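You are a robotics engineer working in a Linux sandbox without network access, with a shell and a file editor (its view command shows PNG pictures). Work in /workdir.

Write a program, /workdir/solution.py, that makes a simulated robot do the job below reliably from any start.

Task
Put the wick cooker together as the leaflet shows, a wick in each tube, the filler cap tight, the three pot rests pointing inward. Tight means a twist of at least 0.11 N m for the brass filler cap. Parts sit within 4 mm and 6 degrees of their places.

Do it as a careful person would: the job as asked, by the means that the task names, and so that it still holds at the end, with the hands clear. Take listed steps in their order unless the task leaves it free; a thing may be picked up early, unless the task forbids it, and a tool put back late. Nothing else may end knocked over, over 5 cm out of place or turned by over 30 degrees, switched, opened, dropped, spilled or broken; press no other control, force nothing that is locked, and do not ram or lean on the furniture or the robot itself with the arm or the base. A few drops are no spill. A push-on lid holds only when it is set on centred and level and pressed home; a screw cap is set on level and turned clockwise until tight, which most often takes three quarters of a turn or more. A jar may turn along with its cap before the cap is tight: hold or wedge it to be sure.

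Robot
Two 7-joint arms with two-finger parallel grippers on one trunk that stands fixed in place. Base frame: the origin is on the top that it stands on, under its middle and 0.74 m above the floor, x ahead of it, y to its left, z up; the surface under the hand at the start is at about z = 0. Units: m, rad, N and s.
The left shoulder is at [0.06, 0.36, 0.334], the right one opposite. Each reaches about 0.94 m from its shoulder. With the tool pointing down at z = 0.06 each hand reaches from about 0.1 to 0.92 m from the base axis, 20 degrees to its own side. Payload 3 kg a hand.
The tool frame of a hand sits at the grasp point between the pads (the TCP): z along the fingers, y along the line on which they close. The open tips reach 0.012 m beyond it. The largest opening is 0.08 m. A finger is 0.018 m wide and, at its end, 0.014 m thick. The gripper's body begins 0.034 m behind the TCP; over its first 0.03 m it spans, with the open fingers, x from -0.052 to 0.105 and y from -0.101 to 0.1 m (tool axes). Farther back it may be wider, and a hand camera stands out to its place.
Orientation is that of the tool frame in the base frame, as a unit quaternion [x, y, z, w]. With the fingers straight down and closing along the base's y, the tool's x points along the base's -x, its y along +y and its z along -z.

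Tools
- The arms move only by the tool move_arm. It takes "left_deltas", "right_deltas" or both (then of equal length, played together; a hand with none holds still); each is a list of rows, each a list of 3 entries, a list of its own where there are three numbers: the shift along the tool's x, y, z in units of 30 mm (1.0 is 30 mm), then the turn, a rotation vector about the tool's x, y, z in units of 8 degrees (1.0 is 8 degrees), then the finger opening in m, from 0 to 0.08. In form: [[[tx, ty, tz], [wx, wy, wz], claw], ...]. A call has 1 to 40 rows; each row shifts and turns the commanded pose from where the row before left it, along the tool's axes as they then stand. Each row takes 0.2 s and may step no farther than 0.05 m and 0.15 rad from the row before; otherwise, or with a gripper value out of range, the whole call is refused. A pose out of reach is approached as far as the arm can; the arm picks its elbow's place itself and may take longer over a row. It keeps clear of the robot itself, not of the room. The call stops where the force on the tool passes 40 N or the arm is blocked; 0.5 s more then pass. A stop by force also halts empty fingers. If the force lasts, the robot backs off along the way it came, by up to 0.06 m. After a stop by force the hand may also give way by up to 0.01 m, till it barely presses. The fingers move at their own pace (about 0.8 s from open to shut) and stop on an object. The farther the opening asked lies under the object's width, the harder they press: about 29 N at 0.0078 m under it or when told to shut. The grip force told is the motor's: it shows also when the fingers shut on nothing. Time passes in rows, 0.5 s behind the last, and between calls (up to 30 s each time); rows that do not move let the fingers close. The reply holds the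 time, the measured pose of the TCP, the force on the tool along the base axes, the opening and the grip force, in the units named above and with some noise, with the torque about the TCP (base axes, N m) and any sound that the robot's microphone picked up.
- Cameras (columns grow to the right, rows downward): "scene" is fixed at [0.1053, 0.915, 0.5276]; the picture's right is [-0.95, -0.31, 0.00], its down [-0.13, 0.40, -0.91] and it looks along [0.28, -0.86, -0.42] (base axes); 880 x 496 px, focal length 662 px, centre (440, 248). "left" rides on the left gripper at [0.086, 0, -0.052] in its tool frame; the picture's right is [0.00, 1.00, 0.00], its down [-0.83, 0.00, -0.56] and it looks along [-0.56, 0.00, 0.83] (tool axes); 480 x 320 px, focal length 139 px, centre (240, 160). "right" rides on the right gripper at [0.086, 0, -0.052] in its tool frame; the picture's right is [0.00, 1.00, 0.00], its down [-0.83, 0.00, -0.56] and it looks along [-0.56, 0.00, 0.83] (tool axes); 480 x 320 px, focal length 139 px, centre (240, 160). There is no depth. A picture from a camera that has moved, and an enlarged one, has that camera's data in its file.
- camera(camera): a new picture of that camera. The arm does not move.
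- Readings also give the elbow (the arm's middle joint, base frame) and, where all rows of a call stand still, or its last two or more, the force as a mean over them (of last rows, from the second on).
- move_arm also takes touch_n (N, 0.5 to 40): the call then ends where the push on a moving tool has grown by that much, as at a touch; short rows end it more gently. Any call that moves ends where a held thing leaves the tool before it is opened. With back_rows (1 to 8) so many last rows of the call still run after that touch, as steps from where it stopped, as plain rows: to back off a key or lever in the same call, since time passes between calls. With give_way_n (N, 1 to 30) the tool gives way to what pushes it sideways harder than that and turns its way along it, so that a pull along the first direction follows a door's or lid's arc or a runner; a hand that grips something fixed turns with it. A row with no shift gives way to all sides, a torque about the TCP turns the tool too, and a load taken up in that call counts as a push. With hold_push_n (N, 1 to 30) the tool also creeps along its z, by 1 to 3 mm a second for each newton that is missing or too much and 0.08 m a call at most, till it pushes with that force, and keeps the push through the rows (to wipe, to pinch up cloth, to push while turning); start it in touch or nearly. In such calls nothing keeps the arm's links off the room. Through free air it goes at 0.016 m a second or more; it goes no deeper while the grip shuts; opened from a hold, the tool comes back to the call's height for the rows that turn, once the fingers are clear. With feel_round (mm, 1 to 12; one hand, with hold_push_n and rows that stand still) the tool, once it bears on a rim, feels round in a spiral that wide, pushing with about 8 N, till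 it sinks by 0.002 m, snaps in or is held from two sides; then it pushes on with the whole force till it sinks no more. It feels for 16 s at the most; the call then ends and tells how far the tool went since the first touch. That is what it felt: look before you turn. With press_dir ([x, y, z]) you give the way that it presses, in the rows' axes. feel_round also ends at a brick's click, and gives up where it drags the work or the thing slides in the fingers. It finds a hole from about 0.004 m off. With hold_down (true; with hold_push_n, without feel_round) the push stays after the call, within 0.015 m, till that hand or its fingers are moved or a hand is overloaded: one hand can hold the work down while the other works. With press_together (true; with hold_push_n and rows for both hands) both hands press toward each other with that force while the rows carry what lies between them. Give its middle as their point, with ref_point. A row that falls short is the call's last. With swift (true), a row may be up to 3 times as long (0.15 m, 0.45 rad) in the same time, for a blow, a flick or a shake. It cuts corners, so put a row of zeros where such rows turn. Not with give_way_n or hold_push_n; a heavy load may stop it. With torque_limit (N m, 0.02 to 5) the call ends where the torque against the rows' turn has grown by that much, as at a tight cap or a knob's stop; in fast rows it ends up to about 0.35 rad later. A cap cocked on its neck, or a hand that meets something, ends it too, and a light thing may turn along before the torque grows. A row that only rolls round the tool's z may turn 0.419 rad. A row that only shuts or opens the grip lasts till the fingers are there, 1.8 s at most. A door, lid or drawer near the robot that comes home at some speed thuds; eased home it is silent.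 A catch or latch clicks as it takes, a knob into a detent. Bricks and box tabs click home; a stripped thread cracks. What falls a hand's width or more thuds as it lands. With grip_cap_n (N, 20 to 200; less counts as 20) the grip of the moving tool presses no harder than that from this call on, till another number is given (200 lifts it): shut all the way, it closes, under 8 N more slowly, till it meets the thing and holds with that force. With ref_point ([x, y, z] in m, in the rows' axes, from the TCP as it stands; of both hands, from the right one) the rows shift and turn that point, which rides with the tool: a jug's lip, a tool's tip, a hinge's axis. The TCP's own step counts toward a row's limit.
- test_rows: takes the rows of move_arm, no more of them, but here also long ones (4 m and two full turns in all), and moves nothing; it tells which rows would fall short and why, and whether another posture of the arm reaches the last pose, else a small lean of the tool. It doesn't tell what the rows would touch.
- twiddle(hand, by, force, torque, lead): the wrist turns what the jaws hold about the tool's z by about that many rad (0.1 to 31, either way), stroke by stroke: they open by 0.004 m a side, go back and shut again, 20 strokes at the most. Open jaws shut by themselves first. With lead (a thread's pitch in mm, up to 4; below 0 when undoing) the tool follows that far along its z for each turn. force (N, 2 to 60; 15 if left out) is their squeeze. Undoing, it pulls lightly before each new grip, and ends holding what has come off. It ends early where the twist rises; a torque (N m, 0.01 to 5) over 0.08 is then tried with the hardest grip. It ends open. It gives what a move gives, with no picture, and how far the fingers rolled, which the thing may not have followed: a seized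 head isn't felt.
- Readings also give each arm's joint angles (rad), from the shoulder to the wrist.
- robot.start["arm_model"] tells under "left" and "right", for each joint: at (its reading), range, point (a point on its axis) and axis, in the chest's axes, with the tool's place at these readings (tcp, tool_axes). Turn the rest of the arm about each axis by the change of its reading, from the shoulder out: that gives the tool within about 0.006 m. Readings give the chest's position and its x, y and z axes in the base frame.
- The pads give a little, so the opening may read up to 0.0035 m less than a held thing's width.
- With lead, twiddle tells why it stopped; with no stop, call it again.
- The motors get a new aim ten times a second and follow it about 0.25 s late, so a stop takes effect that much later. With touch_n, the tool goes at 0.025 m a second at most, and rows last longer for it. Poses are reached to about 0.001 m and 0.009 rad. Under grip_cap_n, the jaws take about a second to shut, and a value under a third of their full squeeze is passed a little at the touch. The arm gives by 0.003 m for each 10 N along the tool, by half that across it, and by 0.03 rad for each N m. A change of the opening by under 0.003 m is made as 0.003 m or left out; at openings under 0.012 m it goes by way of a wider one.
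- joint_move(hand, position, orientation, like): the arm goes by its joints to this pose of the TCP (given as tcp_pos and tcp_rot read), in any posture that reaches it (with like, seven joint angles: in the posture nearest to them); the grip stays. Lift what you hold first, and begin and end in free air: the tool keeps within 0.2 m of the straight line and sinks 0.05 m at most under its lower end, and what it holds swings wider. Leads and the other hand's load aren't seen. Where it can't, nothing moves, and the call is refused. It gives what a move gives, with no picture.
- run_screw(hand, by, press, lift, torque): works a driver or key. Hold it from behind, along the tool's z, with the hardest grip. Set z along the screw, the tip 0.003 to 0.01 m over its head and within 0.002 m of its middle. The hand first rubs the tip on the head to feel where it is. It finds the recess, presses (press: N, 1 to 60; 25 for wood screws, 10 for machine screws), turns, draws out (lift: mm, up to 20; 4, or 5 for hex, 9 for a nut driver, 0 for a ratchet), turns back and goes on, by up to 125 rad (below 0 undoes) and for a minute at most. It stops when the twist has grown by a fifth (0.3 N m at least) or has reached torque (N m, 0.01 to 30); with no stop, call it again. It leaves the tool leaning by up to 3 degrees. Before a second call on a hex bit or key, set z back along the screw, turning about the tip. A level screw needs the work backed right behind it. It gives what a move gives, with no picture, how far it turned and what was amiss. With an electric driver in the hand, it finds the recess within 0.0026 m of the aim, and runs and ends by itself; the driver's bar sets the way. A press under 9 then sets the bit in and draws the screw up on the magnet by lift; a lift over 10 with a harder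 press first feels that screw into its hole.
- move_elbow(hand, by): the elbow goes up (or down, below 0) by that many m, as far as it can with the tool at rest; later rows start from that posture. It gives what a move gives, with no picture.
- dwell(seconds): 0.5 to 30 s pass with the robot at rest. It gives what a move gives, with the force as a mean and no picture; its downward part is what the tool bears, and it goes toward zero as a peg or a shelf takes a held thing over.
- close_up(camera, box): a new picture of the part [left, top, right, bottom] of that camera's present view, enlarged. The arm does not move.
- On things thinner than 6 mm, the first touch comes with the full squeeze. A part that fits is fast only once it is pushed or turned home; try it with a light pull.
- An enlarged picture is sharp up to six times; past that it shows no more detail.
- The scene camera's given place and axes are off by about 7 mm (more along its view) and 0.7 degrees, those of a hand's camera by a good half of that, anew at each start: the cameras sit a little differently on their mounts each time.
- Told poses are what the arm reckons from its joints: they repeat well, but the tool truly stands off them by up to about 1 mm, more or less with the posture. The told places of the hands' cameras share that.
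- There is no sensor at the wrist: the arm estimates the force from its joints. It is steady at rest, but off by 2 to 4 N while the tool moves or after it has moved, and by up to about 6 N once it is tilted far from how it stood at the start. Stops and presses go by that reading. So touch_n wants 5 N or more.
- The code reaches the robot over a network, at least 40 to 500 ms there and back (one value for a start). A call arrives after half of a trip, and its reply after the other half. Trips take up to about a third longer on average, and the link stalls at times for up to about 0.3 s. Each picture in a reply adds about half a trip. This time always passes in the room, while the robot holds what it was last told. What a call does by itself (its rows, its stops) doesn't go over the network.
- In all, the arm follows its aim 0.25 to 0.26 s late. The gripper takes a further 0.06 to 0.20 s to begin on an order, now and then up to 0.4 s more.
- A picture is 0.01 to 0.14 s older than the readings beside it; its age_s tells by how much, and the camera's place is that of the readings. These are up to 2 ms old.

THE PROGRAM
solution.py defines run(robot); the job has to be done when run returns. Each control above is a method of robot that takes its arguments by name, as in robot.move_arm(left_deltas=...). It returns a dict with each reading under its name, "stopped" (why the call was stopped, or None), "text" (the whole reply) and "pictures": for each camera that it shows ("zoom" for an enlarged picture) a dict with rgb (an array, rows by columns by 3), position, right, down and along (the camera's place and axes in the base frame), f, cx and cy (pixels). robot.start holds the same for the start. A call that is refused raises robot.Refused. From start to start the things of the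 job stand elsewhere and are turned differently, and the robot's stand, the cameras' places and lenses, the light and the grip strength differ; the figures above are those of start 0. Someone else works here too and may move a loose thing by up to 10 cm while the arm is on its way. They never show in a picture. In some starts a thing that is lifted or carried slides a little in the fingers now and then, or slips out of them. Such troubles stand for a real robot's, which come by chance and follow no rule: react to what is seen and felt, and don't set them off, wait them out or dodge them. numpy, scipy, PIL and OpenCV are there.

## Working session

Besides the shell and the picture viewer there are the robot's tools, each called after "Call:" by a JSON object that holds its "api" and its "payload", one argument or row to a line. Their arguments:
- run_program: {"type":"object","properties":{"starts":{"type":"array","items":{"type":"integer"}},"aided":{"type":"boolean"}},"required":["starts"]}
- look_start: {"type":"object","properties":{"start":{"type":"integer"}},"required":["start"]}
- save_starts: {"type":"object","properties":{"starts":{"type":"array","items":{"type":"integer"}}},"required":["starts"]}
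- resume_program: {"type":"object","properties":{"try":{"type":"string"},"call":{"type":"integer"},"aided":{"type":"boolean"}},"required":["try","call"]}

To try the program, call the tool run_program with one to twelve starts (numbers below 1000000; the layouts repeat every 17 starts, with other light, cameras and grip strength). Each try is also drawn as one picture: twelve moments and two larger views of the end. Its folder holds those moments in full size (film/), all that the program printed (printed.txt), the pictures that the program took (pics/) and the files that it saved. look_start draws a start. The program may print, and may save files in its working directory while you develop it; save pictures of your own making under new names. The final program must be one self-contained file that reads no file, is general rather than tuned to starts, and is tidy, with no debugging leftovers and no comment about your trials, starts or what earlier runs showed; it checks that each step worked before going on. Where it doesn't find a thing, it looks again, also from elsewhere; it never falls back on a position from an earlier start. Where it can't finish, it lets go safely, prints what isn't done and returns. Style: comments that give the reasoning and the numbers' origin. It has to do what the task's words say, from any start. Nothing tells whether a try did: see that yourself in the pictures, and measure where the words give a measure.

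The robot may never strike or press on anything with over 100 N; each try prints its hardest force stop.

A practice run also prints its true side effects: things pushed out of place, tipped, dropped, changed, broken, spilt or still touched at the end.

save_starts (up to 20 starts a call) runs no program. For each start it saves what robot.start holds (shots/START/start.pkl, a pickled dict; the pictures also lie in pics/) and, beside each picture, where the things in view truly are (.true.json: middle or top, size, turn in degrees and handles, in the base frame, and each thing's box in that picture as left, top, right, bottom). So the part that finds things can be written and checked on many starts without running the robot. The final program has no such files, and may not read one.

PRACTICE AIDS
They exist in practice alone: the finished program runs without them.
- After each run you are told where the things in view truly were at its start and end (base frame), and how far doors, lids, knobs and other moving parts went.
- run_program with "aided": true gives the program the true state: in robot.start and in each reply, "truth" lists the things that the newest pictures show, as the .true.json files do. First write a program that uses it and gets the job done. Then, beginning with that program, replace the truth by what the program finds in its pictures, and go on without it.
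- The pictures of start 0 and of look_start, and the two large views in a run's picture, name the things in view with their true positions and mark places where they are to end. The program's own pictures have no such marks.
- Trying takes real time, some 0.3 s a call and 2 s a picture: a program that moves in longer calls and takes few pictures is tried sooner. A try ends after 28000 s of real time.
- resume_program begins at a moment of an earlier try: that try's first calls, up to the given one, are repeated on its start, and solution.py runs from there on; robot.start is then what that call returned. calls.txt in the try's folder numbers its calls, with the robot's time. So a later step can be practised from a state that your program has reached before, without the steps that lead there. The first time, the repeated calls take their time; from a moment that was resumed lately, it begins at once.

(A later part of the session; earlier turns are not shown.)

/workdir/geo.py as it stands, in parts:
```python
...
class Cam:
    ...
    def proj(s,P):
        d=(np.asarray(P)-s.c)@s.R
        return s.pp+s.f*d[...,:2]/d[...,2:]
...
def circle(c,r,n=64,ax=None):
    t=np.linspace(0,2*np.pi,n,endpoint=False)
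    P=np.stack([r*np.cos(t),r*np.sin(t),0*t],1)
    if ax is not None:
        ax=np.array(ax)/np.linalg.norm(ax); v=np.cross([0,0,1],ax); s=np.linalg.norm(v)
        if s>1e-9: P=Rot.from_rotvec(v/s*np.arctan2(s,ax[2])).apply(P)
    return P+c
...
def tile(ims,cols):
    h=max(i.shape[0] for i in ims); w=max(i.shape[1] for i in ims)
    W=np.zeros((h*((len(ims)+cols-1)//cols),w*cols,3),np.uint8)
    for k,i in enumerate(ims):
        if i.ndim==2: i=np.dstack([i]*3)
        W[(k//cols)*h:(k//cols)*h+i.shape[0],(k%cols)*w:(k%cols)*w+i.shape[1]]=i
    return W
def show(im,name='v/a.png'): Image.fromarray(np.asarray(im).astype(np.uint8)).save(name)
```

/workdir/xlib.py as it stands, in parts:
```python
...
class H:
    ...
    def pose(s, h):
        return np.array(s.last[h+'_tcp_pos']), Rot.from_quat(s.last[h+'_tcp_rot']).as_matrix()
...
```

```bash
cd /workdir
python3 - <<'E'
import pickle,numpy as np
st=pickle.load(open('shots/0/start.pkl','rb'))
for s in ('left','right'):
    for k,v in st['arm_model'][s].items(): print(s,k,v)
E
head -12 runs/014_start12/printed.txt | cut -c1-220
```

```text
left at [0.23684, 0.1487, 0.08203, 1.76994, -0.01274, 1.22313, 0.32289]
left range [[-2.86234, 2.86234], [-1.72788, 1.72788], [-2.86234, 2.86234], [0.10472, 3.03687], [-2.86234, 2.86234], [-0.57596, 3.12414], [-3.64774, 2.07694]]
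left point [[0.06, 0.36, 0.0], [0.06, 0.36, 0.0], [0.1055, 0.349, 0.3125], [0.183, 0.3234, 0.3004], [0.5524, 0.2011, 0.2472], [0.5524, 0.2011, 0.2472], [0.6359, 0.1732, 0.1402]]
left axis [[0.0, 0.0, -1.0], [0.2346, 0.9721, 0.0], [-0.1441, 0.0348, -0.989], [0.3126, 0.9498, -0.0122], [-0.8918, 0.2979, 0.3404], [0.3167, 0.9485, -0.0002], [-0.0001, 0.0003, 1.0]]
left slides [False, False, False, False, False, False, False]
left tcp [0.6359, 0.1732, 0.0402]
left tool_axes [[-1.0, -0.0006, -0.0001], [-0.0006, 1.0, -0.0003], [0.0001, -0.0003, -1.0]]
right at [0.08221, 0.00175, 0.0096, 2.0382, 0.0, 1.10218, 0.09146]
right range [[-2.86234, 2.86234], [-1.72788, 1.72788], [-2.86234, 2.86234], [0.10472, 3.03687], [-2.86234, 2.86234], [-0.57596, 3.12414], [-3.64774, 2.07694]]
right point [[0.06, -0.36, 0.0], [0.06, -0.36, 0.0], [0.0605, -0.36, 0.316], [0.1427, -0.3524, 0.3159], [0.5209, -0.3176, 0.2159], [0.5209, -0.3176, 0.2159], [0.6085, -0.3096, 0.1089]]
right axis [[0.0, 0.0, 1.0], [-0.0821, 0.9966, 0.0], [0.0017, 0.0001, 1.0], [-0.0916, 0.9958, 0.0], [0.8883, 0.0817, -0.452], [-0.0916, 0.9958, 0.0], [-0.0003, 0.0, -1.0]]
right slides [False, False, False, False, False, False, False]
right tcp [0.6085, -0.3096, 0.0089]
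right tool_axes [[-1.0, -0.0002, 0.0003], [-0.0002, 1.0, 0.0], [-0.0003, 0.0, -1.0]]
(0.42, -0.3, 0.34, 0, -23) None elbow [ 0.042  -0.3561  0.66  ] nominal [ 0.043 -0.362  0.66 ] off 0.006 [ 0.068 -0.311  0.063  2.339  0.065  1.511  0.108] 5.5
(0.304, -0.117, 0.338, 0, -23) None elbow [-0.0139 -0.3551  0.6519] nominal [ 0.014 -0.395  0.656] off 0.049 [ 0.29  -0.457  0.323  2.459  0.351  1.478  0.461] 7.7
    -> [-0.0129, -0.3551, 0.6519] off 0.048 [ 0.288 -0.456  0.323  2.457  0.351  1.48   0.459] tcp moved [ 0.0002 -0.0002 -0.0001] None 8.6
    then miss [0.0002 0.     0.0004]
(0.454, -0.237, 0.339, 0, -23) None elbow [ 0.0861 -0.3459  0.659 ] nominal [ 0.088 -0.353  0.659] off 0.007 [ 0.108 -0.169  0.136  2.199  0.119  1.504  0.206] 11.7
(0.304, -0.337, 0.339, 0, -23) None elbow [-0.0829 -0.3639  0.6279] nominal [-0.083 -0.37   0.628] off 0.006 [ 0.044 -0.709  0.023  2.655  0.04   1.595  0.051] 13.7
(0.39, -0.025, 0.177, -15, -45) None elbow [ 0.218  -0.2869  0.611 ] nominal [ 0.204 -0.265  0.611] off 0.026 [0.291 0.312 0.304 2.129 0.496 1.304 0.59 ] 17.2
(0.3, 0, 0.197, -15, 0) None elbow [ 0.068 -0.311  0.657] nominal [ 0.085 -0.323  0.658] off 0.021 [ 0.494 -0.131  0.497  2.599  0.103  0.663  1.168] 19.6
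(0.313, 0.108, 0.177, 75, -45) None elbow [ 0.2351 -0.163   0.5269] nominal [ 0.168 -0.132  0.542] off 0.075 [ 0.674  0.717  0.578  1.546 -0.387  1.794  0.051] 23.7
    -> [0.222, -0.1569, 0.532] off 0.060 [ 0.754  0.686  0.471  1.552 -0.335  1.775  0.012] tcp moved [-0.0002 -0.0001  0.    ] None 24.7
    then miss [0.0002 0.0001 0.0002]
(0.29, 0.018, 0.197, 75, 0) None elbow [ 0.0731 -0.304   0.6559] nominal [ 0.088 -0.314  0.656] off 0.018 [ 0.48  -0.103  0.552  2.569  0.084  0.663 -0.347] 28.0
```

```bash
cd /workdir; cp src/b_arm.py old_arm.py; cat > src/b_arm.py <<'E'
# ----------------------------------------------------------------------------------------------
# Arms
# ----------------------------------------------------------------------------------------------
class Arm:
    """One arm: its kinematics, and moves to poses in the base frame.

    Rows count from the commanded pose, which the robot does not tell, so it is tracked here (`aim`).
    """

    def __init__(self, robot, side):
        self.robot, self.side = robot, side
        start = robot.start
        model = {key: np.array(value) for key, value in start['arm_model'][side].items()}
        chest = Pose(start['chest position'], np.array(start['chest axes']).T)
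        self.model_joints, self.limits = model['at'], model['range']
        self.pivots, self.axes = chest(model['point']), unit(model['axis'] @ chest.R.T)
        self.model_tool = chest @ Pose(model['tcp'], Rotation.from_matrix(model['tool_axes'].T).as_matrix())
        self.read(start)
        self.aim = self.tool
        self.jaw = min(self.width, OPEN)
        self.mount = np.zeros(6)  # the camera's true shift and turn against its told place
        self.calibrated = False

    def read(self, reply):
        self.tool = Pose(reply[self.side + '_tcp_pos'], Rotation.from_quat(reply[self.side + '_tcp_rot']).as_matrix())
        self.width = reply[self.side + '_grip_width']
        self.force = np.array(reply[self.side + '_contact_force'])
        self.torque = np.array(reply[self.side + '_ft_torque'])
        self.joints = np.array(reply[self.side + '_joint angles'])
        return reply

    def chain(self, joints):
        """For rows of joint angles: a point on each joint's axis, the axes, and the tool's place and axes."""
        R, shift = np.tile(np.eye(3), (len(joints), 1, 1)), np.zeros((len(joints), 3))
        pivots, axes = [], []
        for j in range(7):
            pivots.append(R @ self.pivots[j] + shift)
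            axes.append(R @ self.axes[j])
            step = turn(axes[j] * (joints[:, j, None] - self.model_joints[j]))
            R, shift = step @ R, np.einsum('nij,nj->ni', step, shift - pivots[j]) + pivots[j]
        return np.stack(pivots, 1), np.stack(axes, 1), R @ self.model_tool.p + shift, R @ self.model_tool.R

    def postures(self, poses):
        """Joint angles for these tool poses, and the room (rad) that they leave; below 0 is out of reach.

        The third joint is kept at 0, so that the elbow stands upright and its place is known.
        """
        goal_p, goal_R = np.array([pose.p for pose in poses]), np.array([pose.R for pose in poses])
        reach = goal_p - .2 * goal_R[:, :, 2] - self.pivots[0]
        joints = np.tile([0., 0., 0., 2.2, 0., 1.1, 0.], (len(poses), 1))
        joints[:, 0] = np.arctan2(reach[:, 1], reach[:, 0]) * self.axes[0, 2]
        free = [0, 1, 3, 4, 5, 6]
        for step in range(14):
            pivots, axes, p, R = self.chain(joints)
            miss = np.c_[goal_p - p, .3 * rotvec_of(goal_R @ R.transpose(0, 2, 1))]
            if step == 0:
                joints[:, 6] += np.einsum('ni,ni->n', miss[:, 3:] / .3, axes[:, 6])
                continue
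            J = np.concatenate([np.cross(axes, p[:, None] - pivots), .3 * axes], 2)[:, free]
            change = np.linalg.solve(J @ J.transpose(0, 2, 1) + 1e-5 * np.eye(6), J @ miss[:, :, None])[:, :, 0]
            joints[:, free] += change / np.maximum(1, np.abs(change).max(1, keepdims=True) / .5)
        middle = self.limits[6].mean()
        joints[:, 6] = middle + wrap(joints[:, 6] - middle)
        room = np.minimum(joints - self.limits[:, 0], self.limits[:, 1] - joints).min(1)
        # Keep off the stretched elbow and the straight wrist, where small moves need large turns.
        room = np.minimum.reduce([room, joints[:, 3] - .7, joints[:, 5] - .1, 1.5 - np.abs(joints[:, 4])])
        return joints, np.where(np.linalg.norm(miss, axis=1) < .001, room, -1.)

    def swing_to(self, pose):
        """Travel through free air by the joints: long ways in rows would let the elbow wander off."""
        joints, _ = self.postures([pose])
        try:
            reply = self.read(self.robot.joint_move(hand=self.side, position=pose.p.tolist(), like=joints[0].tolist(),
                                                    orientation=Rotation.from_matrix(pose.R).as_quat().tolist()))
        except self.robot.Refused as refusal:
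            return str(refusal)
        return self.arrive(reply, pose, .0)

    def arrive(self, reply, pose, gain):
        miss, twist = self.tool.p - pose.p, rotvec_of(pose.R.T @ self.tool.R)
        if reply['stopped'] or np.linalg.norm(miss) > .005 or np.linalg.norm(twist) > .04:
            self.aim = self.tool
            return reply['stopped'] or 'fell short'
        self.aim = Pose(pose.p + gain * miss, pose.R @ turn(gain * twist))
        return None

    def rows(self, poses):
        rows = []
        for before, after in zip([self.aim] + poses, poses):
            step = before.inverse() @ after
            rows.append([(step.p / .03).tolist(), (rotvec_of(step.R) / np.radians(8)).tolist(), float(self.jaw)])
        return rows

    def go(self, pose, step=.02, **options):
        """Move in a straight line, `step` metres a row; returns why the robot stopped early, or None."""
        first, spin = self.aim, rotvec_of(self.aim.R.T @ pose.R)
        length = np.linalg.norm(pose.p - first.p)
        steps = np.ones(int(np.ceil(max(length / step, np.linalg.norm(spin) / .1, 1))))
        if len(steps) > 1:
            steps = np.r_[.4, steps, .4]  # a gentle start and end
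        poses = [Pose(first.p + s * (pose.p - first.p), first.R @ turn(s * spin))
                 for s in np.cumsum(steps) / steps.sum()]
        for index in range(0, len(poses), 40):
            part = poses[index:index + 40]
            reply = self.read(self.robot.move_arm(**{self.side + '_deltas': self.rows(part)}, **options))
            # Joint friction leaves a random miss of up to 1 mm; only a lasting one is a drift of the aim.
            stop = self.arrive(reply, part[-1], .3 if length > .02 else 0.)
            if stop:
                return stop
        return None

    def set_jaw(self, opening):
        self.jaw = opening
        self.go(self.aim)
        return self.width
E
cat > src/a_head.py <<'E'
"""Puts the wick cooker together."""
import cv2
import numpy as np
from scipy.optimize import least_squares
from scipy.spatial.transform import Rotation

UP = np.array([0., 0., 1.])
OPEN = .08


class Trouble(Exception):
    """A step went wrong in a way that a new look and another attempt may mend."""


# ----------------------------------------------------------------------------------------------
# Geometry
# ----------------------------------------------------------------------------------------------
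def unit(v):
    return v / np.maximum(np.linalg.norm(v, axis=-1, keepdims=True), 1e-12)


def wrap(angle):
    return (angle + np.pi) % (2 * np.pi) - np.pi


def turn(rotvec):
    return Rotation.from_rotvec(rotvec).as_matrix()


def rotvec_of(matrix):
    return Rotation.from_matrix(matrix).as_rotvec()


def swing(axis):
    """The rotation vector of the shortest turn from straight up to this axis."""
    side = np.cross(UP, axis)
    return unit(side) * np.arctan2(np.linalg.norm(side), axis[2])


def heading(angle):
    return np.stack([np.cos(angle), np.sin(angle), np.zeros_like(angle)], -1)


def tool_rotation(yaw, lean=0.):
    """Fingers down with the camera looking towards `yaw`; a lean swings the fingers that way too."""
    return turn(UP * yaw) @ turn([0., -lean, 0.]) @ np.diag([-1., 1., -1.])


class Pose:
    """A place and three axes; called with points, it takes them from its own frame to the outer one."""

    def __init__(self, p=(0., 0., 0.), R=np.eye(3)):
        self.p, self.R = np.array(p, float), np.array(R, float)

    def __call__(self, points):
        return np.asarray(points) @ self.R.T + self.p

    def __matmul__(self, other):
        return Pose(self(other.p), self.R @ other.R)

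    def inverse(self):
        return Pose(-self.p @ self.R, self.R.T)

    def shifted(self, by):
        return Pose(self.p + by, self.R)
E
cat > x15.py <<'E'

def run(robot):
    a=Arm(robot,'right'); l=Arm(robot,'left')
    print(l.swing_to(Pose([.45,.42,.36],tool_rotation(0))),l.joints)
    seq=[(.42,-.3,.34,0,-23),(.304,-.117,.338,0,-23),(.454,-.237,.339,0,-23),(.304,-.337,.339,0,-23),(.39,-.025,.177,-15,-45),(.3,0,.197,-15,0),(.313,.108,.177,75,-45),(.29,.018,.197,75,0),(.378,.057,.177,30,-45),(.27,0,.232,30,0),(.394,-.157,.184,90,-45),(.4,-.352,.185,105,0),(.29,-.135,.188,90,-45),(.329,-.091,.182,45,-45),(.147,-.066,.182,120,-45),(.315,-.073,.186,120,-45),(.42,-.3,.34,200,0),(.42,-.3,.34,-80,0),(.42,-.3,.34,0,0)]
    last={}
    rd=a.read
    def read(r): last['r']=r; return rd(r)
    a.read=read
    for i,(x,y,z,yaw,lean) in enumerate(seq):
        P=Pose([x,y,z],tool_rotation(np.radians(yaw),np.radians(lean)))
        q,room=a.postures([P])
        if room[0]<0: print('out',x,y,z,yaw,lean,q.round(2)); continue
        if i==8: a.set_jaw(.03)
        s=a.swing_to(P)
        print((x,y,z,yaw,lean),s,'dq',(a.joints-q[0]).round(2),'miss',((a.tool.p-P.p)*1000).round(1),np.degrees(rotvec_of(P.R.T@a.tool.R)).round(2),last['r']['time_s'],a.width,end=' ')
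        if i%2:
            a.go(P.shifted([0,0,.03])); print('then',((a.tool.p-P.p)*1000).round(1),np.degrees(rotvec_of(P.R.T@a.tool.R)).round(2),end='')
        print()
    print(a.swing_to(Pose([.45,.42,.36],tool_rotation(0))))
E
cat src/a_head.py src/b_arm.py x15.py > solution.py
```

```text
(no output)
```

Call:
{"api": "run_program", "payload": {
  "starts": [12],
  "aided": true
}}

```text
start 12: the program ran to its end; ended at 61 s after 31 calls; force stops 0; side effects: none; picture: runs/015_start12/film.png
truly, at the start (base frame, m): green fuel tank middle [0.285, 0.003, 0.062], turned -3.0 degrees; cotton wick middle [0.196, -0.15, 0.041], turned -89.0 degrees; cotton wick middle [0.197, -0.198, 0.041], turned -89.0 degrees; cotton wick middle [0.198, -0.246, 0.041], turned -89.0 degrees; cotton wick middle [0.246, -0.149, 0.041], turned -89.0 degrees; cotton wick middle [0.247, -0.197, 0.041], turned -89.0 degrees; cotton wick middle [0.248, -0.245, 0.041], turned -89.0 degrees; narrow burner sleeve middle [0.194, 0.398, 0.048], turned 92.0 degrees; wide burner sleeve middle [0.178, 0.254, 0.051], turned 15.0 degrees; wind shield middle [0.368, 0.234, 0.054], turned -89.0 degrees; flame spreader middle [0.289, -0.3, 0.021], turned -89.0 degrees; iron pot rest middle [0.382, -0.141, 0.072], turned 1.0 degrees; iron pot rest middle [0.383, -0.191, 0.072], turned 1.0 degrees; iron pot rest middle [0.384, -0.241, 0.072], turned 1.0 degrees; brass filler cap middle [0.393, -0.322, 0.016], turned 9.0 degrees; leaflet middle [0.574, -0.016, 0.133], turned -89.0 degrees
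truly, at the end (base frame, m): green fuel tank middle [0.285, 0.003, 0.062], turned -3.0 degrees; cotton wick middle [0.196, -0.15, 0.041], turned -89.0 degrees; cotton wick middle [0.197, -0.198, 0.041], turned -89.0 degrees; cotton wick middle [0.198, -0.246, 0.041], turned -89.0 degrees; cotton wick middle [0.246, -0.149, 0.041], turned -89.0 degrees; cotton wick middle [0.247, -0.197, 0.041], turned -89.0 degrees; cotton wick middle [0.248, -0.245, 0.041], turned -89.0 degrees; narrow burner sleeve middle [0.194, 0.398, 0.048], turned 92.0 degrees; wide burner sleeve middle [0.178, 0.254, 0.051], turned 15.0 degrees; wind shield middle [0.368, 0.234, 0.054], turned -89.0 degrees; flame spreader middle [0.289, -0.3, 0.021], turned -89.0 degrees; iron pot rest middle [0.382, -0.141, 0.072], turned 1.0 degrees; iron pot rest middle [0.383, -0.191, 0.072], turned 1.0 degrees; iron pot rest middle [0.384, -0.241, 0.072], turned 1.0 degrees; brass filler cap middle [0.393, -0.322, 0.016], turned 9.0 degrees; blue napkin middle [0.411, -0.438, 0.018], its own corners [[0.292, -0.411, 0.001], [0.404, -0.382, 0.001], [0.488, -0.38, 0.001], [0.404, -0.553, 0.001]], 26% lying open
 0.  0. -0. -0.] miss [-0.5 -0.1 -0.5] [-0.09 -0.16 -0.14] 9.6 0.0801 then [-0.2 -0.1 30. ] [ 0.02 -0.16 -0.11]
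(0.39, -0.025, 0.177, -15, -45) None dq [-0.03 -0.    0.03  0.   -0.01 -0.01  0.  ] miss [ 0.3  0.4 -0.1] [ 0.17 -0.09 -0.14] 13.5 0.0801 
(0.3, 0, 0.197, -15, 0) None dq [-0.02 -0.    0.02  0.    0.01 -0.   -0.  ] miss [-0.2 -0.4 -0.2] [0.   0.   0.06] 15.2 0.0801 then [-0.5 -0.1 30. ] [0.14 0.21 0.06]
(0.313, 0.108, 0.177, 75, -45) None dq [-0.02  0.    0.03 -0.01 -0.01  0.01  0.01] miss [ 0.   0.4 -0.4] [-0.06  0.31 -0.05] 19.2 0.0801 
(0.29, 0.018, 0.197, 75, 0) None dq [-0.04 -0.    0.04 -0.    0.01  0.01 -0.01] miss [-0.4  0.2  0.4] [-0.07  0.09 -0.05] 21.7 0.0801 then [ 0.5  0.4 29.5] [-0.09 -0.07 -0.05]
(0.378, 0.057, 0.177, 30, -45) None dq [-0.02 -0.01  0.02  0.01 -0.01 -0.01  0.01] miss [ 0.2 -0.6  0.2] [-0.07 -0.22  0.  ] 26.7 0.0299 
(0.27, 0, 0.232, 30, 0) None dq [-0.03 -0.    0.03  0.    0.01 -0.   -0.01] miss [-0.7 -0.1  0. ] [ 0.    0.   -0.02] 29.1 0.0299 then [-0.2  0.  30.4] [ 0.    0.   -0.02]
(0.394, -0.157, 0.184, 90, -45) None dq [ 0.08 -0.   -0.08  0.01  0.01 -0.01 -0.01] miss [-0.1 -0.9 -0.3] [ 0.14 -0.36 -0.12] 32.6 0.0299 
(0.4, -0.352, 0.185, 105, 0) None dq [ 0.01 -0.   -0.02  0.   -0.01  0.    0.  ] miss [-0.3 -0.3  0.2] [0.16 0.02 0.05] 35.2 0.0299 then [ 0.  -0.3 29.9] [0.16 0.02 0.05]
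(0.29, -0.135, 0.188, 90, -45) None dq [-0.12 -0.    0.12  0.    0.    0.    0.  ] miss [-0.3  0.3 -0.2] [-0.02 -0.03  0.26] 39.4 0.0299 
(0.329, -0.091, 0.182, 45, -45) None dq [-0.03  0.    0.03 -0.   -0.01 -0.    0.01] miss [ 0.4  0.6 -0.8] [0.26 0.08 0.14] 40.8 0.0299 then [-0.1 -0.1 29.5] [-0.01 -0.1  -0.03]
(0.147, -0.066, 0.182, 120, -45) it found no way there; nothing moved dq [-0.77  0.21  0.04 -0.39  0.4   0.24  0.33] miss [181.9 -25.1  29.5] [-53.    -0.1   53.05] 42.1 0.0299 
(0.315, -0.073, 0.186, 120, -45) None dq [-0.22  0.    0.22 -0.   -0.01  0.01  0.  ] miss [ 0.3 -0.3 -0.3] [-0.03  0.09 -0.  ] 43.9 0.0299 then [-0.1  0.4 29.6] [ 0.    0.11 -0.09]
(0.42, -0.3, 0.34, 200, 0) None dq [ 0.02 -0.   -0.02  0.   -0.01 -0.    0.01] miss [-0.2 -0.2 -0.3] [0.07 0.25 0.08] 49.8 0.0299 
(0.42, -0.3, 0.34, -80, 0) None dq [-0.03  0.    0.03 -0.    0.01  0.   -0.01] miss [-0.3  0.2 -0.1] [ 0.1  -0.24  0.02] 57.1 0.0299 then [-0.2  0.4 30.2] [ 0.1  -0.24  0.02]
(0.42, -0.3, 0.34, 0, 0) None dq [-0.01  0.    0.01 -0.    0.    0.   -0.  ] miss [ 0.2  0.  -0.3] [ 0.    0.11 -0.11] 61.1 0.0299 
it found no way there; nothing moved
```

```bash
cd /workdir; cat runs/015_start12/printed.txt | cut -c1-260
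```

```text
None [-0.141 -0.494 -0.01   2.494 -0.003  1.141 -0.154]
(0.42, -0.3, 0.34, 0, -23) None dq [-0.02 -0.    0.02  0.    0.   -0.01 -0.  ] miss [ 0.1  0.3 -0.3] [ 0.09 -0.27  0.14] 3.4 0.0801 
(0.304, -0.117, 0.338, 0, -23) None dq [-0.02 -0.    0.02 -0.    0.01  0.   -0.01] miss [-0.2  0.4  0. ] [ 0.14 -0.04 -0.09] 5.0 0.0801 then [-0.3  0.1 29.7] [ 0.02 -0.04 -0.11]
(0.454, -0.237, 0.339, 0, -23) None dq [ 0.  0.  0. -0.  0. -0. -0.] miss [ 0.1  0.1 -0.1] [-0.07 -0.04 -0.25] 7.9 0.0801 
(0.304, -0.337, 0.339, 0, -23) None dq [-0. -0.  0.  0.  0. -0. -0.] miss [-0.5 -0.1 -0.5] [-0.09 -0.16 -0.14] 9.6 0.0801 then [-0.2 -0.1 30. ] [ 0.02 -0.16 -0.11]
(0.39, -0.025, 0.177, -15, -45) None dq [-0.03 -0.    0.03  0.   -0.01 -0.01  0.  ] miss [ 0.3  0.4 -0.1] [ 0.17 -0.09 -0.14] 13.5 0.0801 
(0.3, 0, 0.197, -15, 0) None dq [-0.02 -0.    0.02  0.    0.01 -0.   -0.  ] miss [-0.2 -0.4 -0.2] [0.   0.   0.06] 15.2 0.0801 then [-0.5 -0.1 30. ] [0.14 0.21 0.06]
(0.313, 0.108, 0.177, 75, -45) None dq [-0.02  0.    0.03 -0.01 -0.01  0.01  0.01] miss [ 0.   0.4 -0.4] [-0.06  0.31 -0.05] 19.2 0.0801 
(0.29, 0.018, 0.197, 75, 0) None dq [-0.04 -0.    0.04 -0.    0.01  0.01 -0.01] miss [-0.4  0.2  0.4] [-0.07  0.09 -0.05] 21.7 0.0801 then [ 0.5  0.4 29.5] [-0.09 -0.07 -0.05]
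(0.378, 0.057, 0.177, 30, -45) None dq [-0.02 -0.01  0.02  0.01 -0.01 -0.01  0.01] miss [ 0.2 -0.6  0.2] [-0.07 -0.22  0.  ] 26.7 0.0299 
(0.27, 0, 0.232, 30, 0) None dq [-0.03 -0.    0.03  0.    0.01 -0.   -0.01] miss [-0.7 -0.1  0. ] [ 0.    0.   -0.02] 29.1 0.0299 then [-0.2  0.  30.4] [ 0.    0.   -0.02]
(0.394, -0.157, 0.184, 90, -45) None dq [ 0.08 -0.   -0.08  0.01  0.01 -0.01 -0.01] miss [-0.1 -0.9 -0.3] [ 0.14 -0.36 -0.12] 32.6 0.0299 
(0.4, -0.352, 0.185, 105, 0) None dq [ 0.01 -0.   -0.02  0.   -0.01  0.    0.  ] miss [-0.3 -0.3  0.2] [0.16 0.02 0.05] 35.2 0.0299 then [ 0.  -0.3 29.9] [0.16 0.02 0.05]
(0.29, -0.135, 0.188, 90, -45) None dq [-0.12 -0.    0.12  0.    0.    0.    0.  ] miss [-0.3  0.3 -0.2] [-0.02 -0.03  0.26] 39.4 0.0299 
(0.329, -0.091, 0.182, 45, -45) None dq [-0.03  0.    0.03 -0.   -0.01 -0.    0.01] miss [ 0.4  0.6 -0.8] [0.26 0.08 0.14] 40.8 0.0299 then [-0.1 -0.1 29.5] [-0.01 -0.1  -0.03]
(0.147, -0.066, 0.182, 120, -45) it found no way there; nothing moved dq [-0.77  0.21  0.04 -0.39  0.4   0.24  0.33] miss [181.9 -25.1  29.5] [-53.    -0.1   53.05] 42.1 0.0299 
(0.315, -0.073, 0.186, 120, -45) None dq [-0.22  0.    0.22 -0.   -0.01  0.01  0.  ] miss [ 0.3 -0.3 -0.3] [-0.03  0.09 -0.  ] 43.9 0.0299 then [-0.1  0.4 29.6] [ 0.    0.11 -0.09]
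(0.42, -0.3, 0.34, 200, 0) None dq [ 0.02 -0.   -0.02  0.   -0.01 -0.    0.01] miss [-0.2 -0.2 -0.3] [0.07 0.25 0.08] 49.8 0.0299 
(0.42, -0.3, 0.34, -80, 0) None dq [-0.03  0.    0.03 -0.    0.01  0.   -0.01] miss [-0.3  0.2 -0.1] [ 0.1  -0.24  0.02] 57.1 0.0299 then [-0.2  0.4 30.2] [ 0.1  -0.24  0.02]
(0.42, -0.3, 0.34, 0, 0) None dq [-0.01  0.    0.01 -0.    0.    0.   -0.  ] miss [ 0.2  0.  -0.3] [ 0.    0.11 -0.11] 61.1 0.0299 
it found no way there; nothing moved
```

```bash
cd /workdir
cat > data.py <<'E'
import pickle,glob,numpy as np
RUNS={4:'012',15:'012',**{s:'013' for s in (1,2,3,5,6,7,8,9,10,11,12,14)}}
STARTS=sorted(RUNS)
def load(s):
    log=pickle.load(open(f'/workdir/runs/{RUNS[s]}_start{s}/log.pkl','rb'))
    for L in log:
        if L['tag']=='wide' and L['pic']['f']<140: L['tag']='whole'
    T={}
    for L in log:
        for t in L['truth'] or []: T[(t['name'],tuple(t['centre']))]=t
    return log,list(T.values())
E
python3 - <<'E'
from geo import *
from data import *
ims=[]
for s in (1,2,3,6,7,9,10,12,14,15):
    log,T=load(s)
    v=[L for L in log if L['tag']=='survey']
    ims+= [v[0]['pic']['rgb'][::-1,::-1],v[5]['pic']['rgb'][::-1,::-1]]
show(tile(ims,4))
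E
```

```text
(no output)
```

View /workdir/v/a.png

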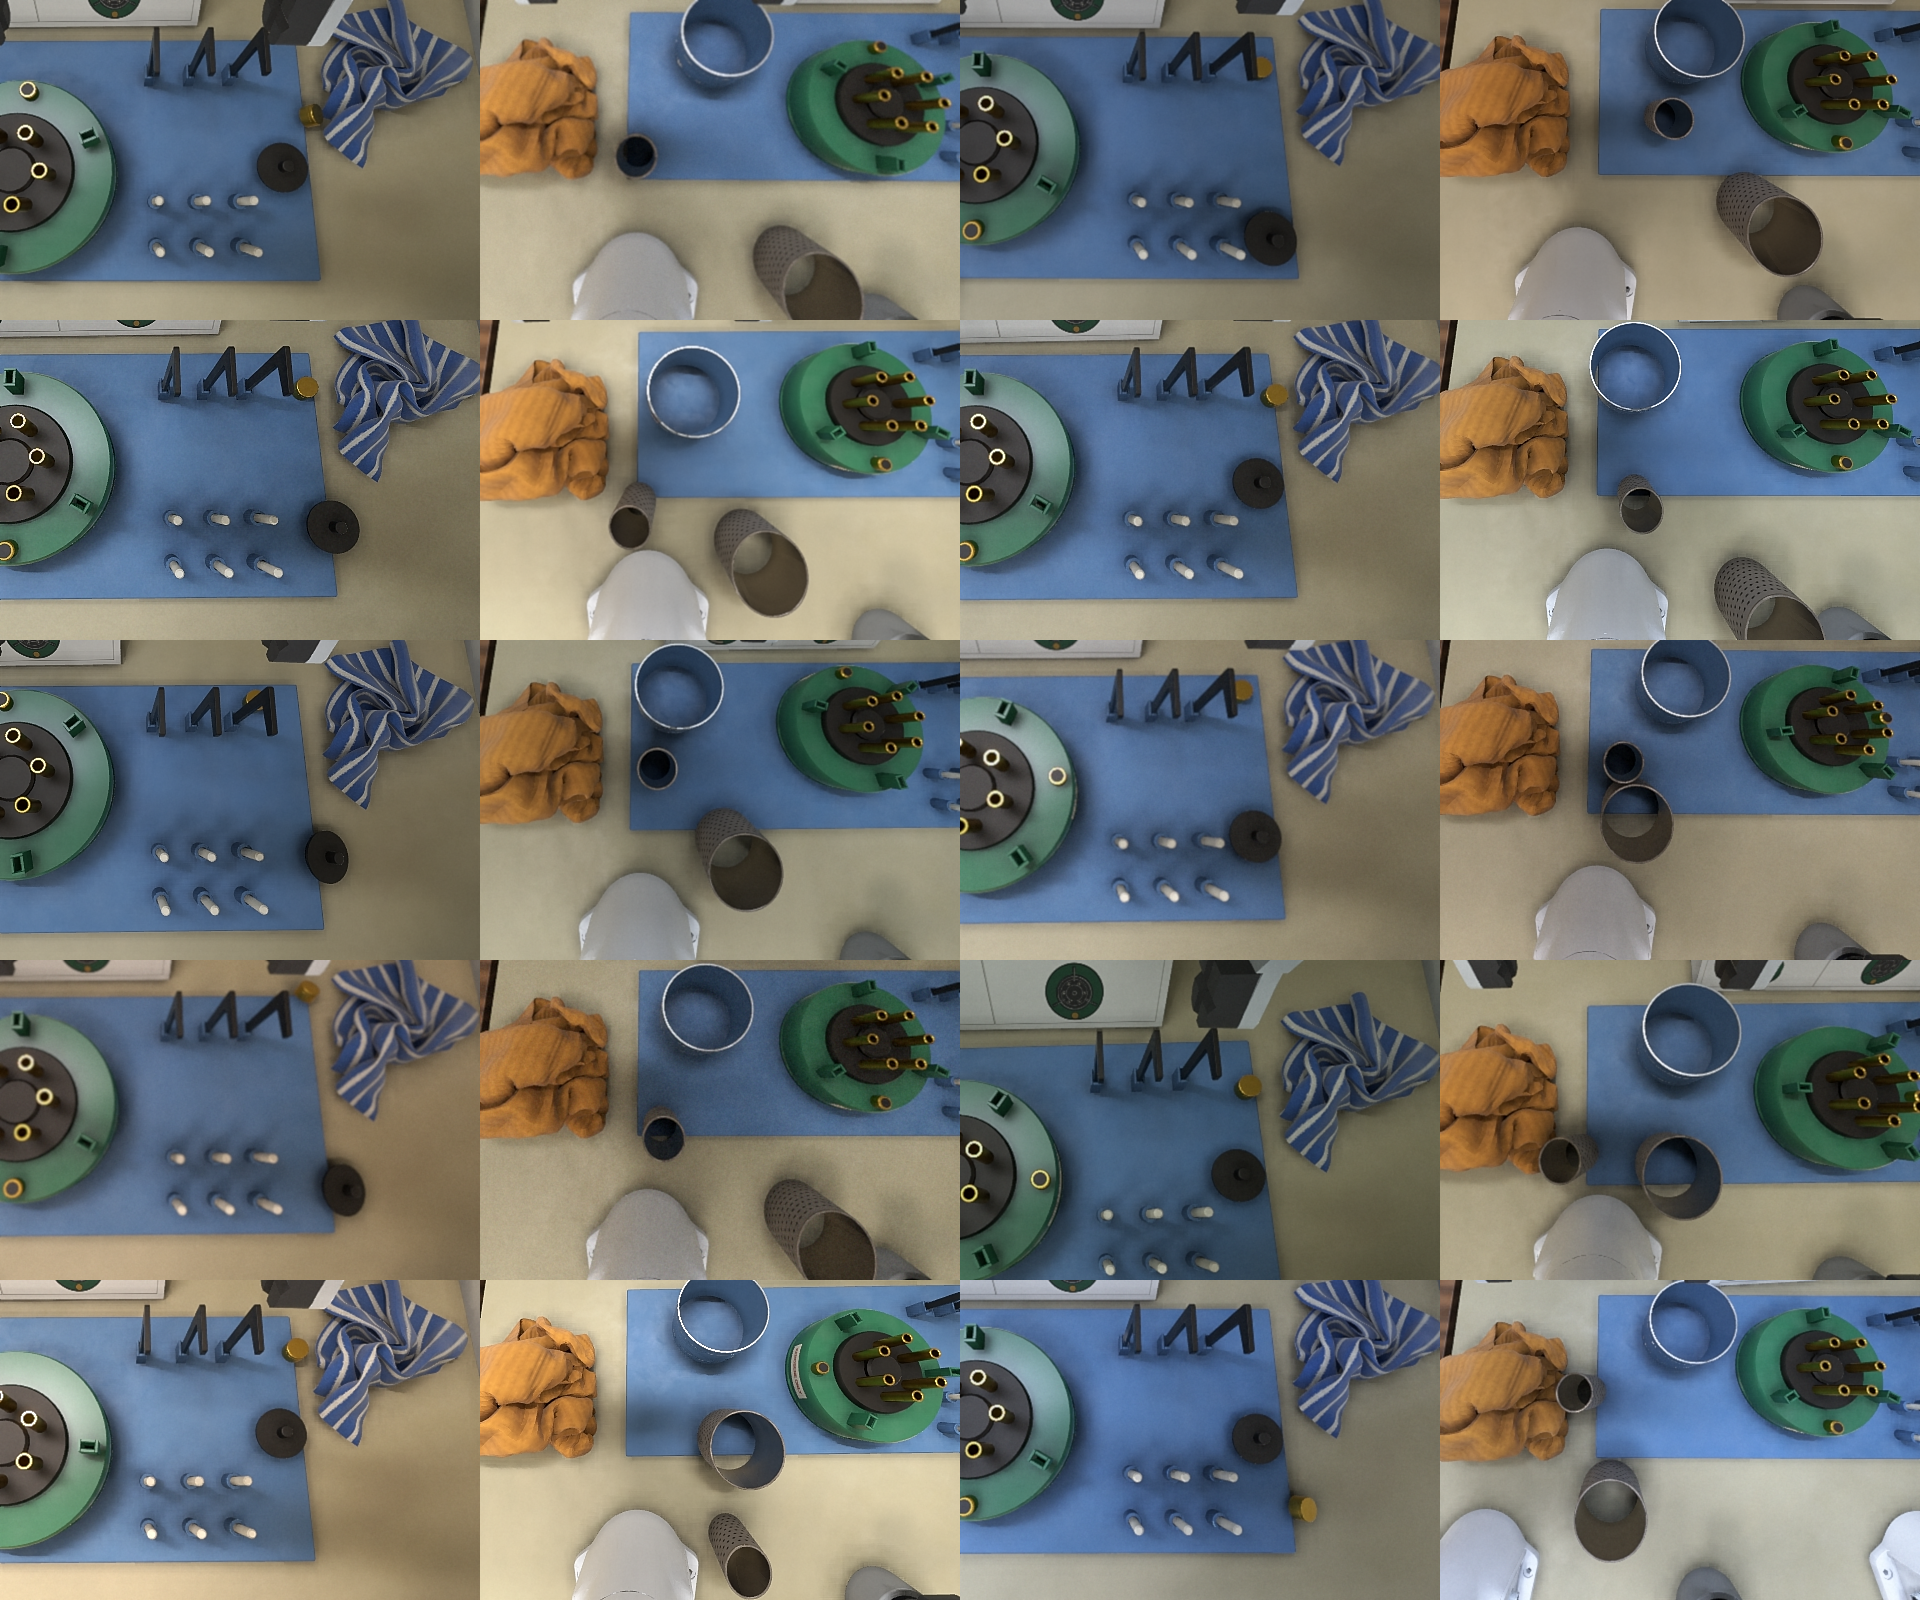

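```bash
cd /workdir; python3 - <<'E'
from geo import *
from data import *
ims=[]
for s in (1,4,7,10,9):
    log,T=load(s)
    for tag in ('tubes','tank','cap','spreader','narrow','wide'):
        v=[L for L in log if L['tag']==tag]
        ims.append(cv2.resize(v[(s%2)]['pic']['rgb'][::-1,::-1],None,fx=.7,fy=.7,interpolation=cv2.INTER_AREA))
show(tile(ims,6))
E
```

```text
(no output)
```

View /workdir/v/a.png

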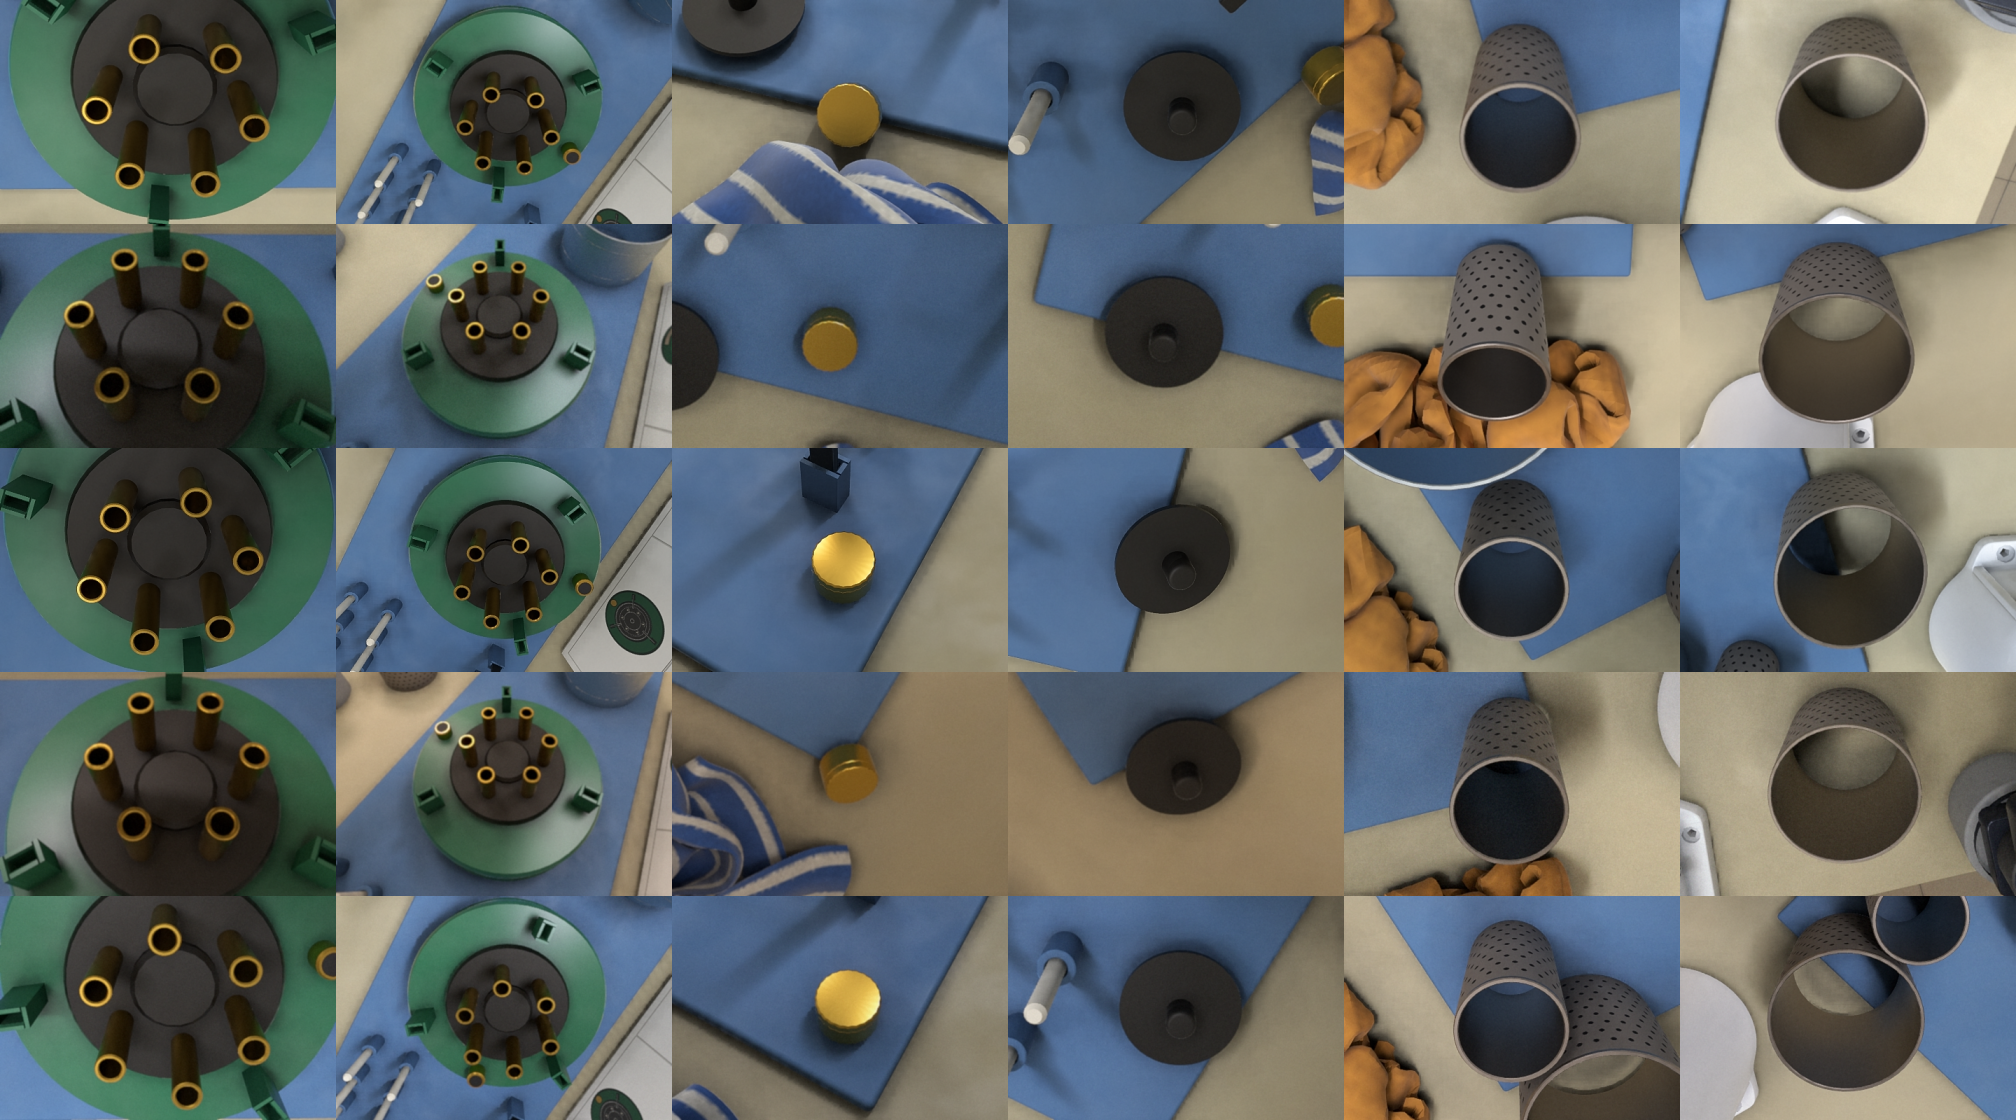

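```bash
cd /workdir; python3 - <<'E'
from geo import *
from data import *
import collections
S=collections.defaultdict(list)
for s in STARTS:
    log,T=load(s)
    g=lambda n:[np.array(t['centre']) for t in T if n in t['name']]
    tank=g('tank')[0]; wc=np.mean(g('wick'),0)
    pts={'board':[wc*[1,1,0]+[.08,dy,.008] for dy in (-.04,0,.04)]+[wc*[1,1,0]+[.06,.35,.008]],
     'table':[wc*[1,1,0]+[-.1,dy,0] for dy in (.05,.1,.15)],
     'green':list(circle(tank*[1,1,0]+[0,0,.063],.08,10)),'plate':list(circle(tank*[1,1,0]+[0,0,.073],.03,5)),
     'cap':[g('cap')[0]+[0,0,.007]],'spreader':list(circle(g('spreader')[0],.018,5)),
     'wick':[w+[0,0,.028] for w in g('wick')],'rest':[r+[0,0,.062] for r in g('rest')],
     'shirt':[wc*[1,1,0]+[.05,.72,.06]]}
    for L in log:
        if L['tag'] in ('whole',): continue
        cam=Cam(L['pic']); im=cv2.GaussianBlur(cam.rgb,(0,0),1).astype(float)
        r,gg,b=np.log(im+4).transpose(2,0,1)
        blue=(b-r>.4)&(b-gg>.1)
        if blue.mean()<.03: ref=None
        else: ref=np.median(np.log(im[blue]+4),0)
        for k,P in pts.items():
            if k in('wick','rest') and L['tag']!=k: continue
            if k in ('cap','spreader') and L['tag'] not in (k,'survey'): continue
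            if k in ('board','table','shirt') and L['tag']!='survey': continue
            for u,v in cam.proj(np.array(P)):
                if 3<u<476 and 3<v<316:
                    c=np.log(im[int(v),int(u)]+4)
                    S[k].append(np.r_[c[0]-c[1],c[2]-c[1],c[1]])
                    if ref is not None:
                        d=c-ref; S[k+'_rel'].append(np.r_[d[0]-d[1],d[2]-d[1],d[1]])
for k in sorted(S):
    a=np.array(S[k]); print('%-13s'%k,len(a),' | '.join(' '.join('%5.2f'%x for x in np.percentile(a[:,i],[3,15,50,85,97])) for i in range(3)))
E
```

```text
board         189 -0.35 -0.32 -0.28 -0.25 -0.20 | -0.23  0.24  0.27  0.31  0.35 |  4.40  4.60  4.74  4.87  4.98
board_rel     189 -0.03 -0.02 -0.00  0.01  0.02 | -0.49 -0.02 -0.00  0.01  0.02 | -0.16  0.04  0.10  0.14  0.19
cap           70  0.12  0.19  0.24  0.28  0.34 | -1.09 -1.02 -0.95 -0.82 -0.49 |  4.12  4.43  4.62  4.91  5.33
cap_rel       70  0.36  0.47  0.52  0.55  0.56 | -1.32 -1.30 -1.23 -1.11 -0.77 | -0.44 -0.23  0.00  0.25  0.65
green         2193 -0.93 -0.60 -0.46 -0.21  0.24 | -0.92 -0.37 -0.25 -0.14 -0.02 |  3.29  4.04  4.62  4.88  5.09
green_rel     2193 -0.65 -0.31 -0.18  0.07  0.52 | -1.20 -0.65 -0.53 -0.42 -0.31 | -1.42 -0.61 -0.07  0.17  0.41
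plate         1314 -0.02  0.02  0.07  0.23  0.43 | -1.10 -0.73 -0.10 -0.02  0.04 |  2.20  3.18  3.71  4.11  4.61
plate_rel     1314  0.29  0.32  0.35  0.51  0.72 | -1.40 -1.03 -0.37 -0.31 -0.28 | -2.49 -1.46 -0.99 -0.61  0.01
rest          84 -0.31 -0.10  0.00  0.06  0.12 | -0.17 -0.06  0.00  0.11  0.24 |  3.00  3.18  3.62  4.07  4.39
rest_rel      84 -0.00  0.16  0.28  0.32  0.35 | -0.41 -0.34 -0.29 -0.16 -0.04 | -1.64 -1.42 -0.85 -0.56 -0.19
shirt         30  0.34  0.35  0.38  0.42  0.47 | -0.75 -0.70 -0.66 -0.60 -0.55 |  4.11  4.43  4.62  4.80  4.95
shirt_rel     30  0.64  0.65  0.68  0.69  0.73 | -1.02 -0.97 -0.93 -0.90 -0.89 | -0.50 -0.21 -0.01  0.17  0.28
spreader      350 -0.02  0.00  0.04  0.09  0.13 | -0.17 -0.11 -0.07 -0.02  0.04 |  3.43  3.56  3.74  3.95  4.13
spreader_rel  345  0.28  0.29  0.31  0.34  0.36 | -0.41 -0.38 -0.34 -0.31 -0.29 | -1.13 -1.05 -0.91 -0.75 -0.57
table         186  0.01  0.01  0.05  0.08  0.12 | -0.21 -0.20 -0.16 -0.14 -0.08 |  4.96  5.05  5.16  5.28  5.37
table_rel     186  0.30  0.31  0.32  0.34  0.34 | -0.48 -0.46 -0.44 -0.43 -0.42 |  0.32  0.43  0.50  0.56  0.59
wick          168 -0.33 -0.07  0.01  0.05  0.10 | -0.13 -0.09 -0.05  0.08  0.26 |  4.43  4.73  5.14  5.33  5.42
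wick_rel      168 -0.00  0.19  0.30  0.32  0.33 | -0.38 -0.36 -0.34 -0.19  0.00 | -0.01  0.13  0.52  0.67  0.74
```

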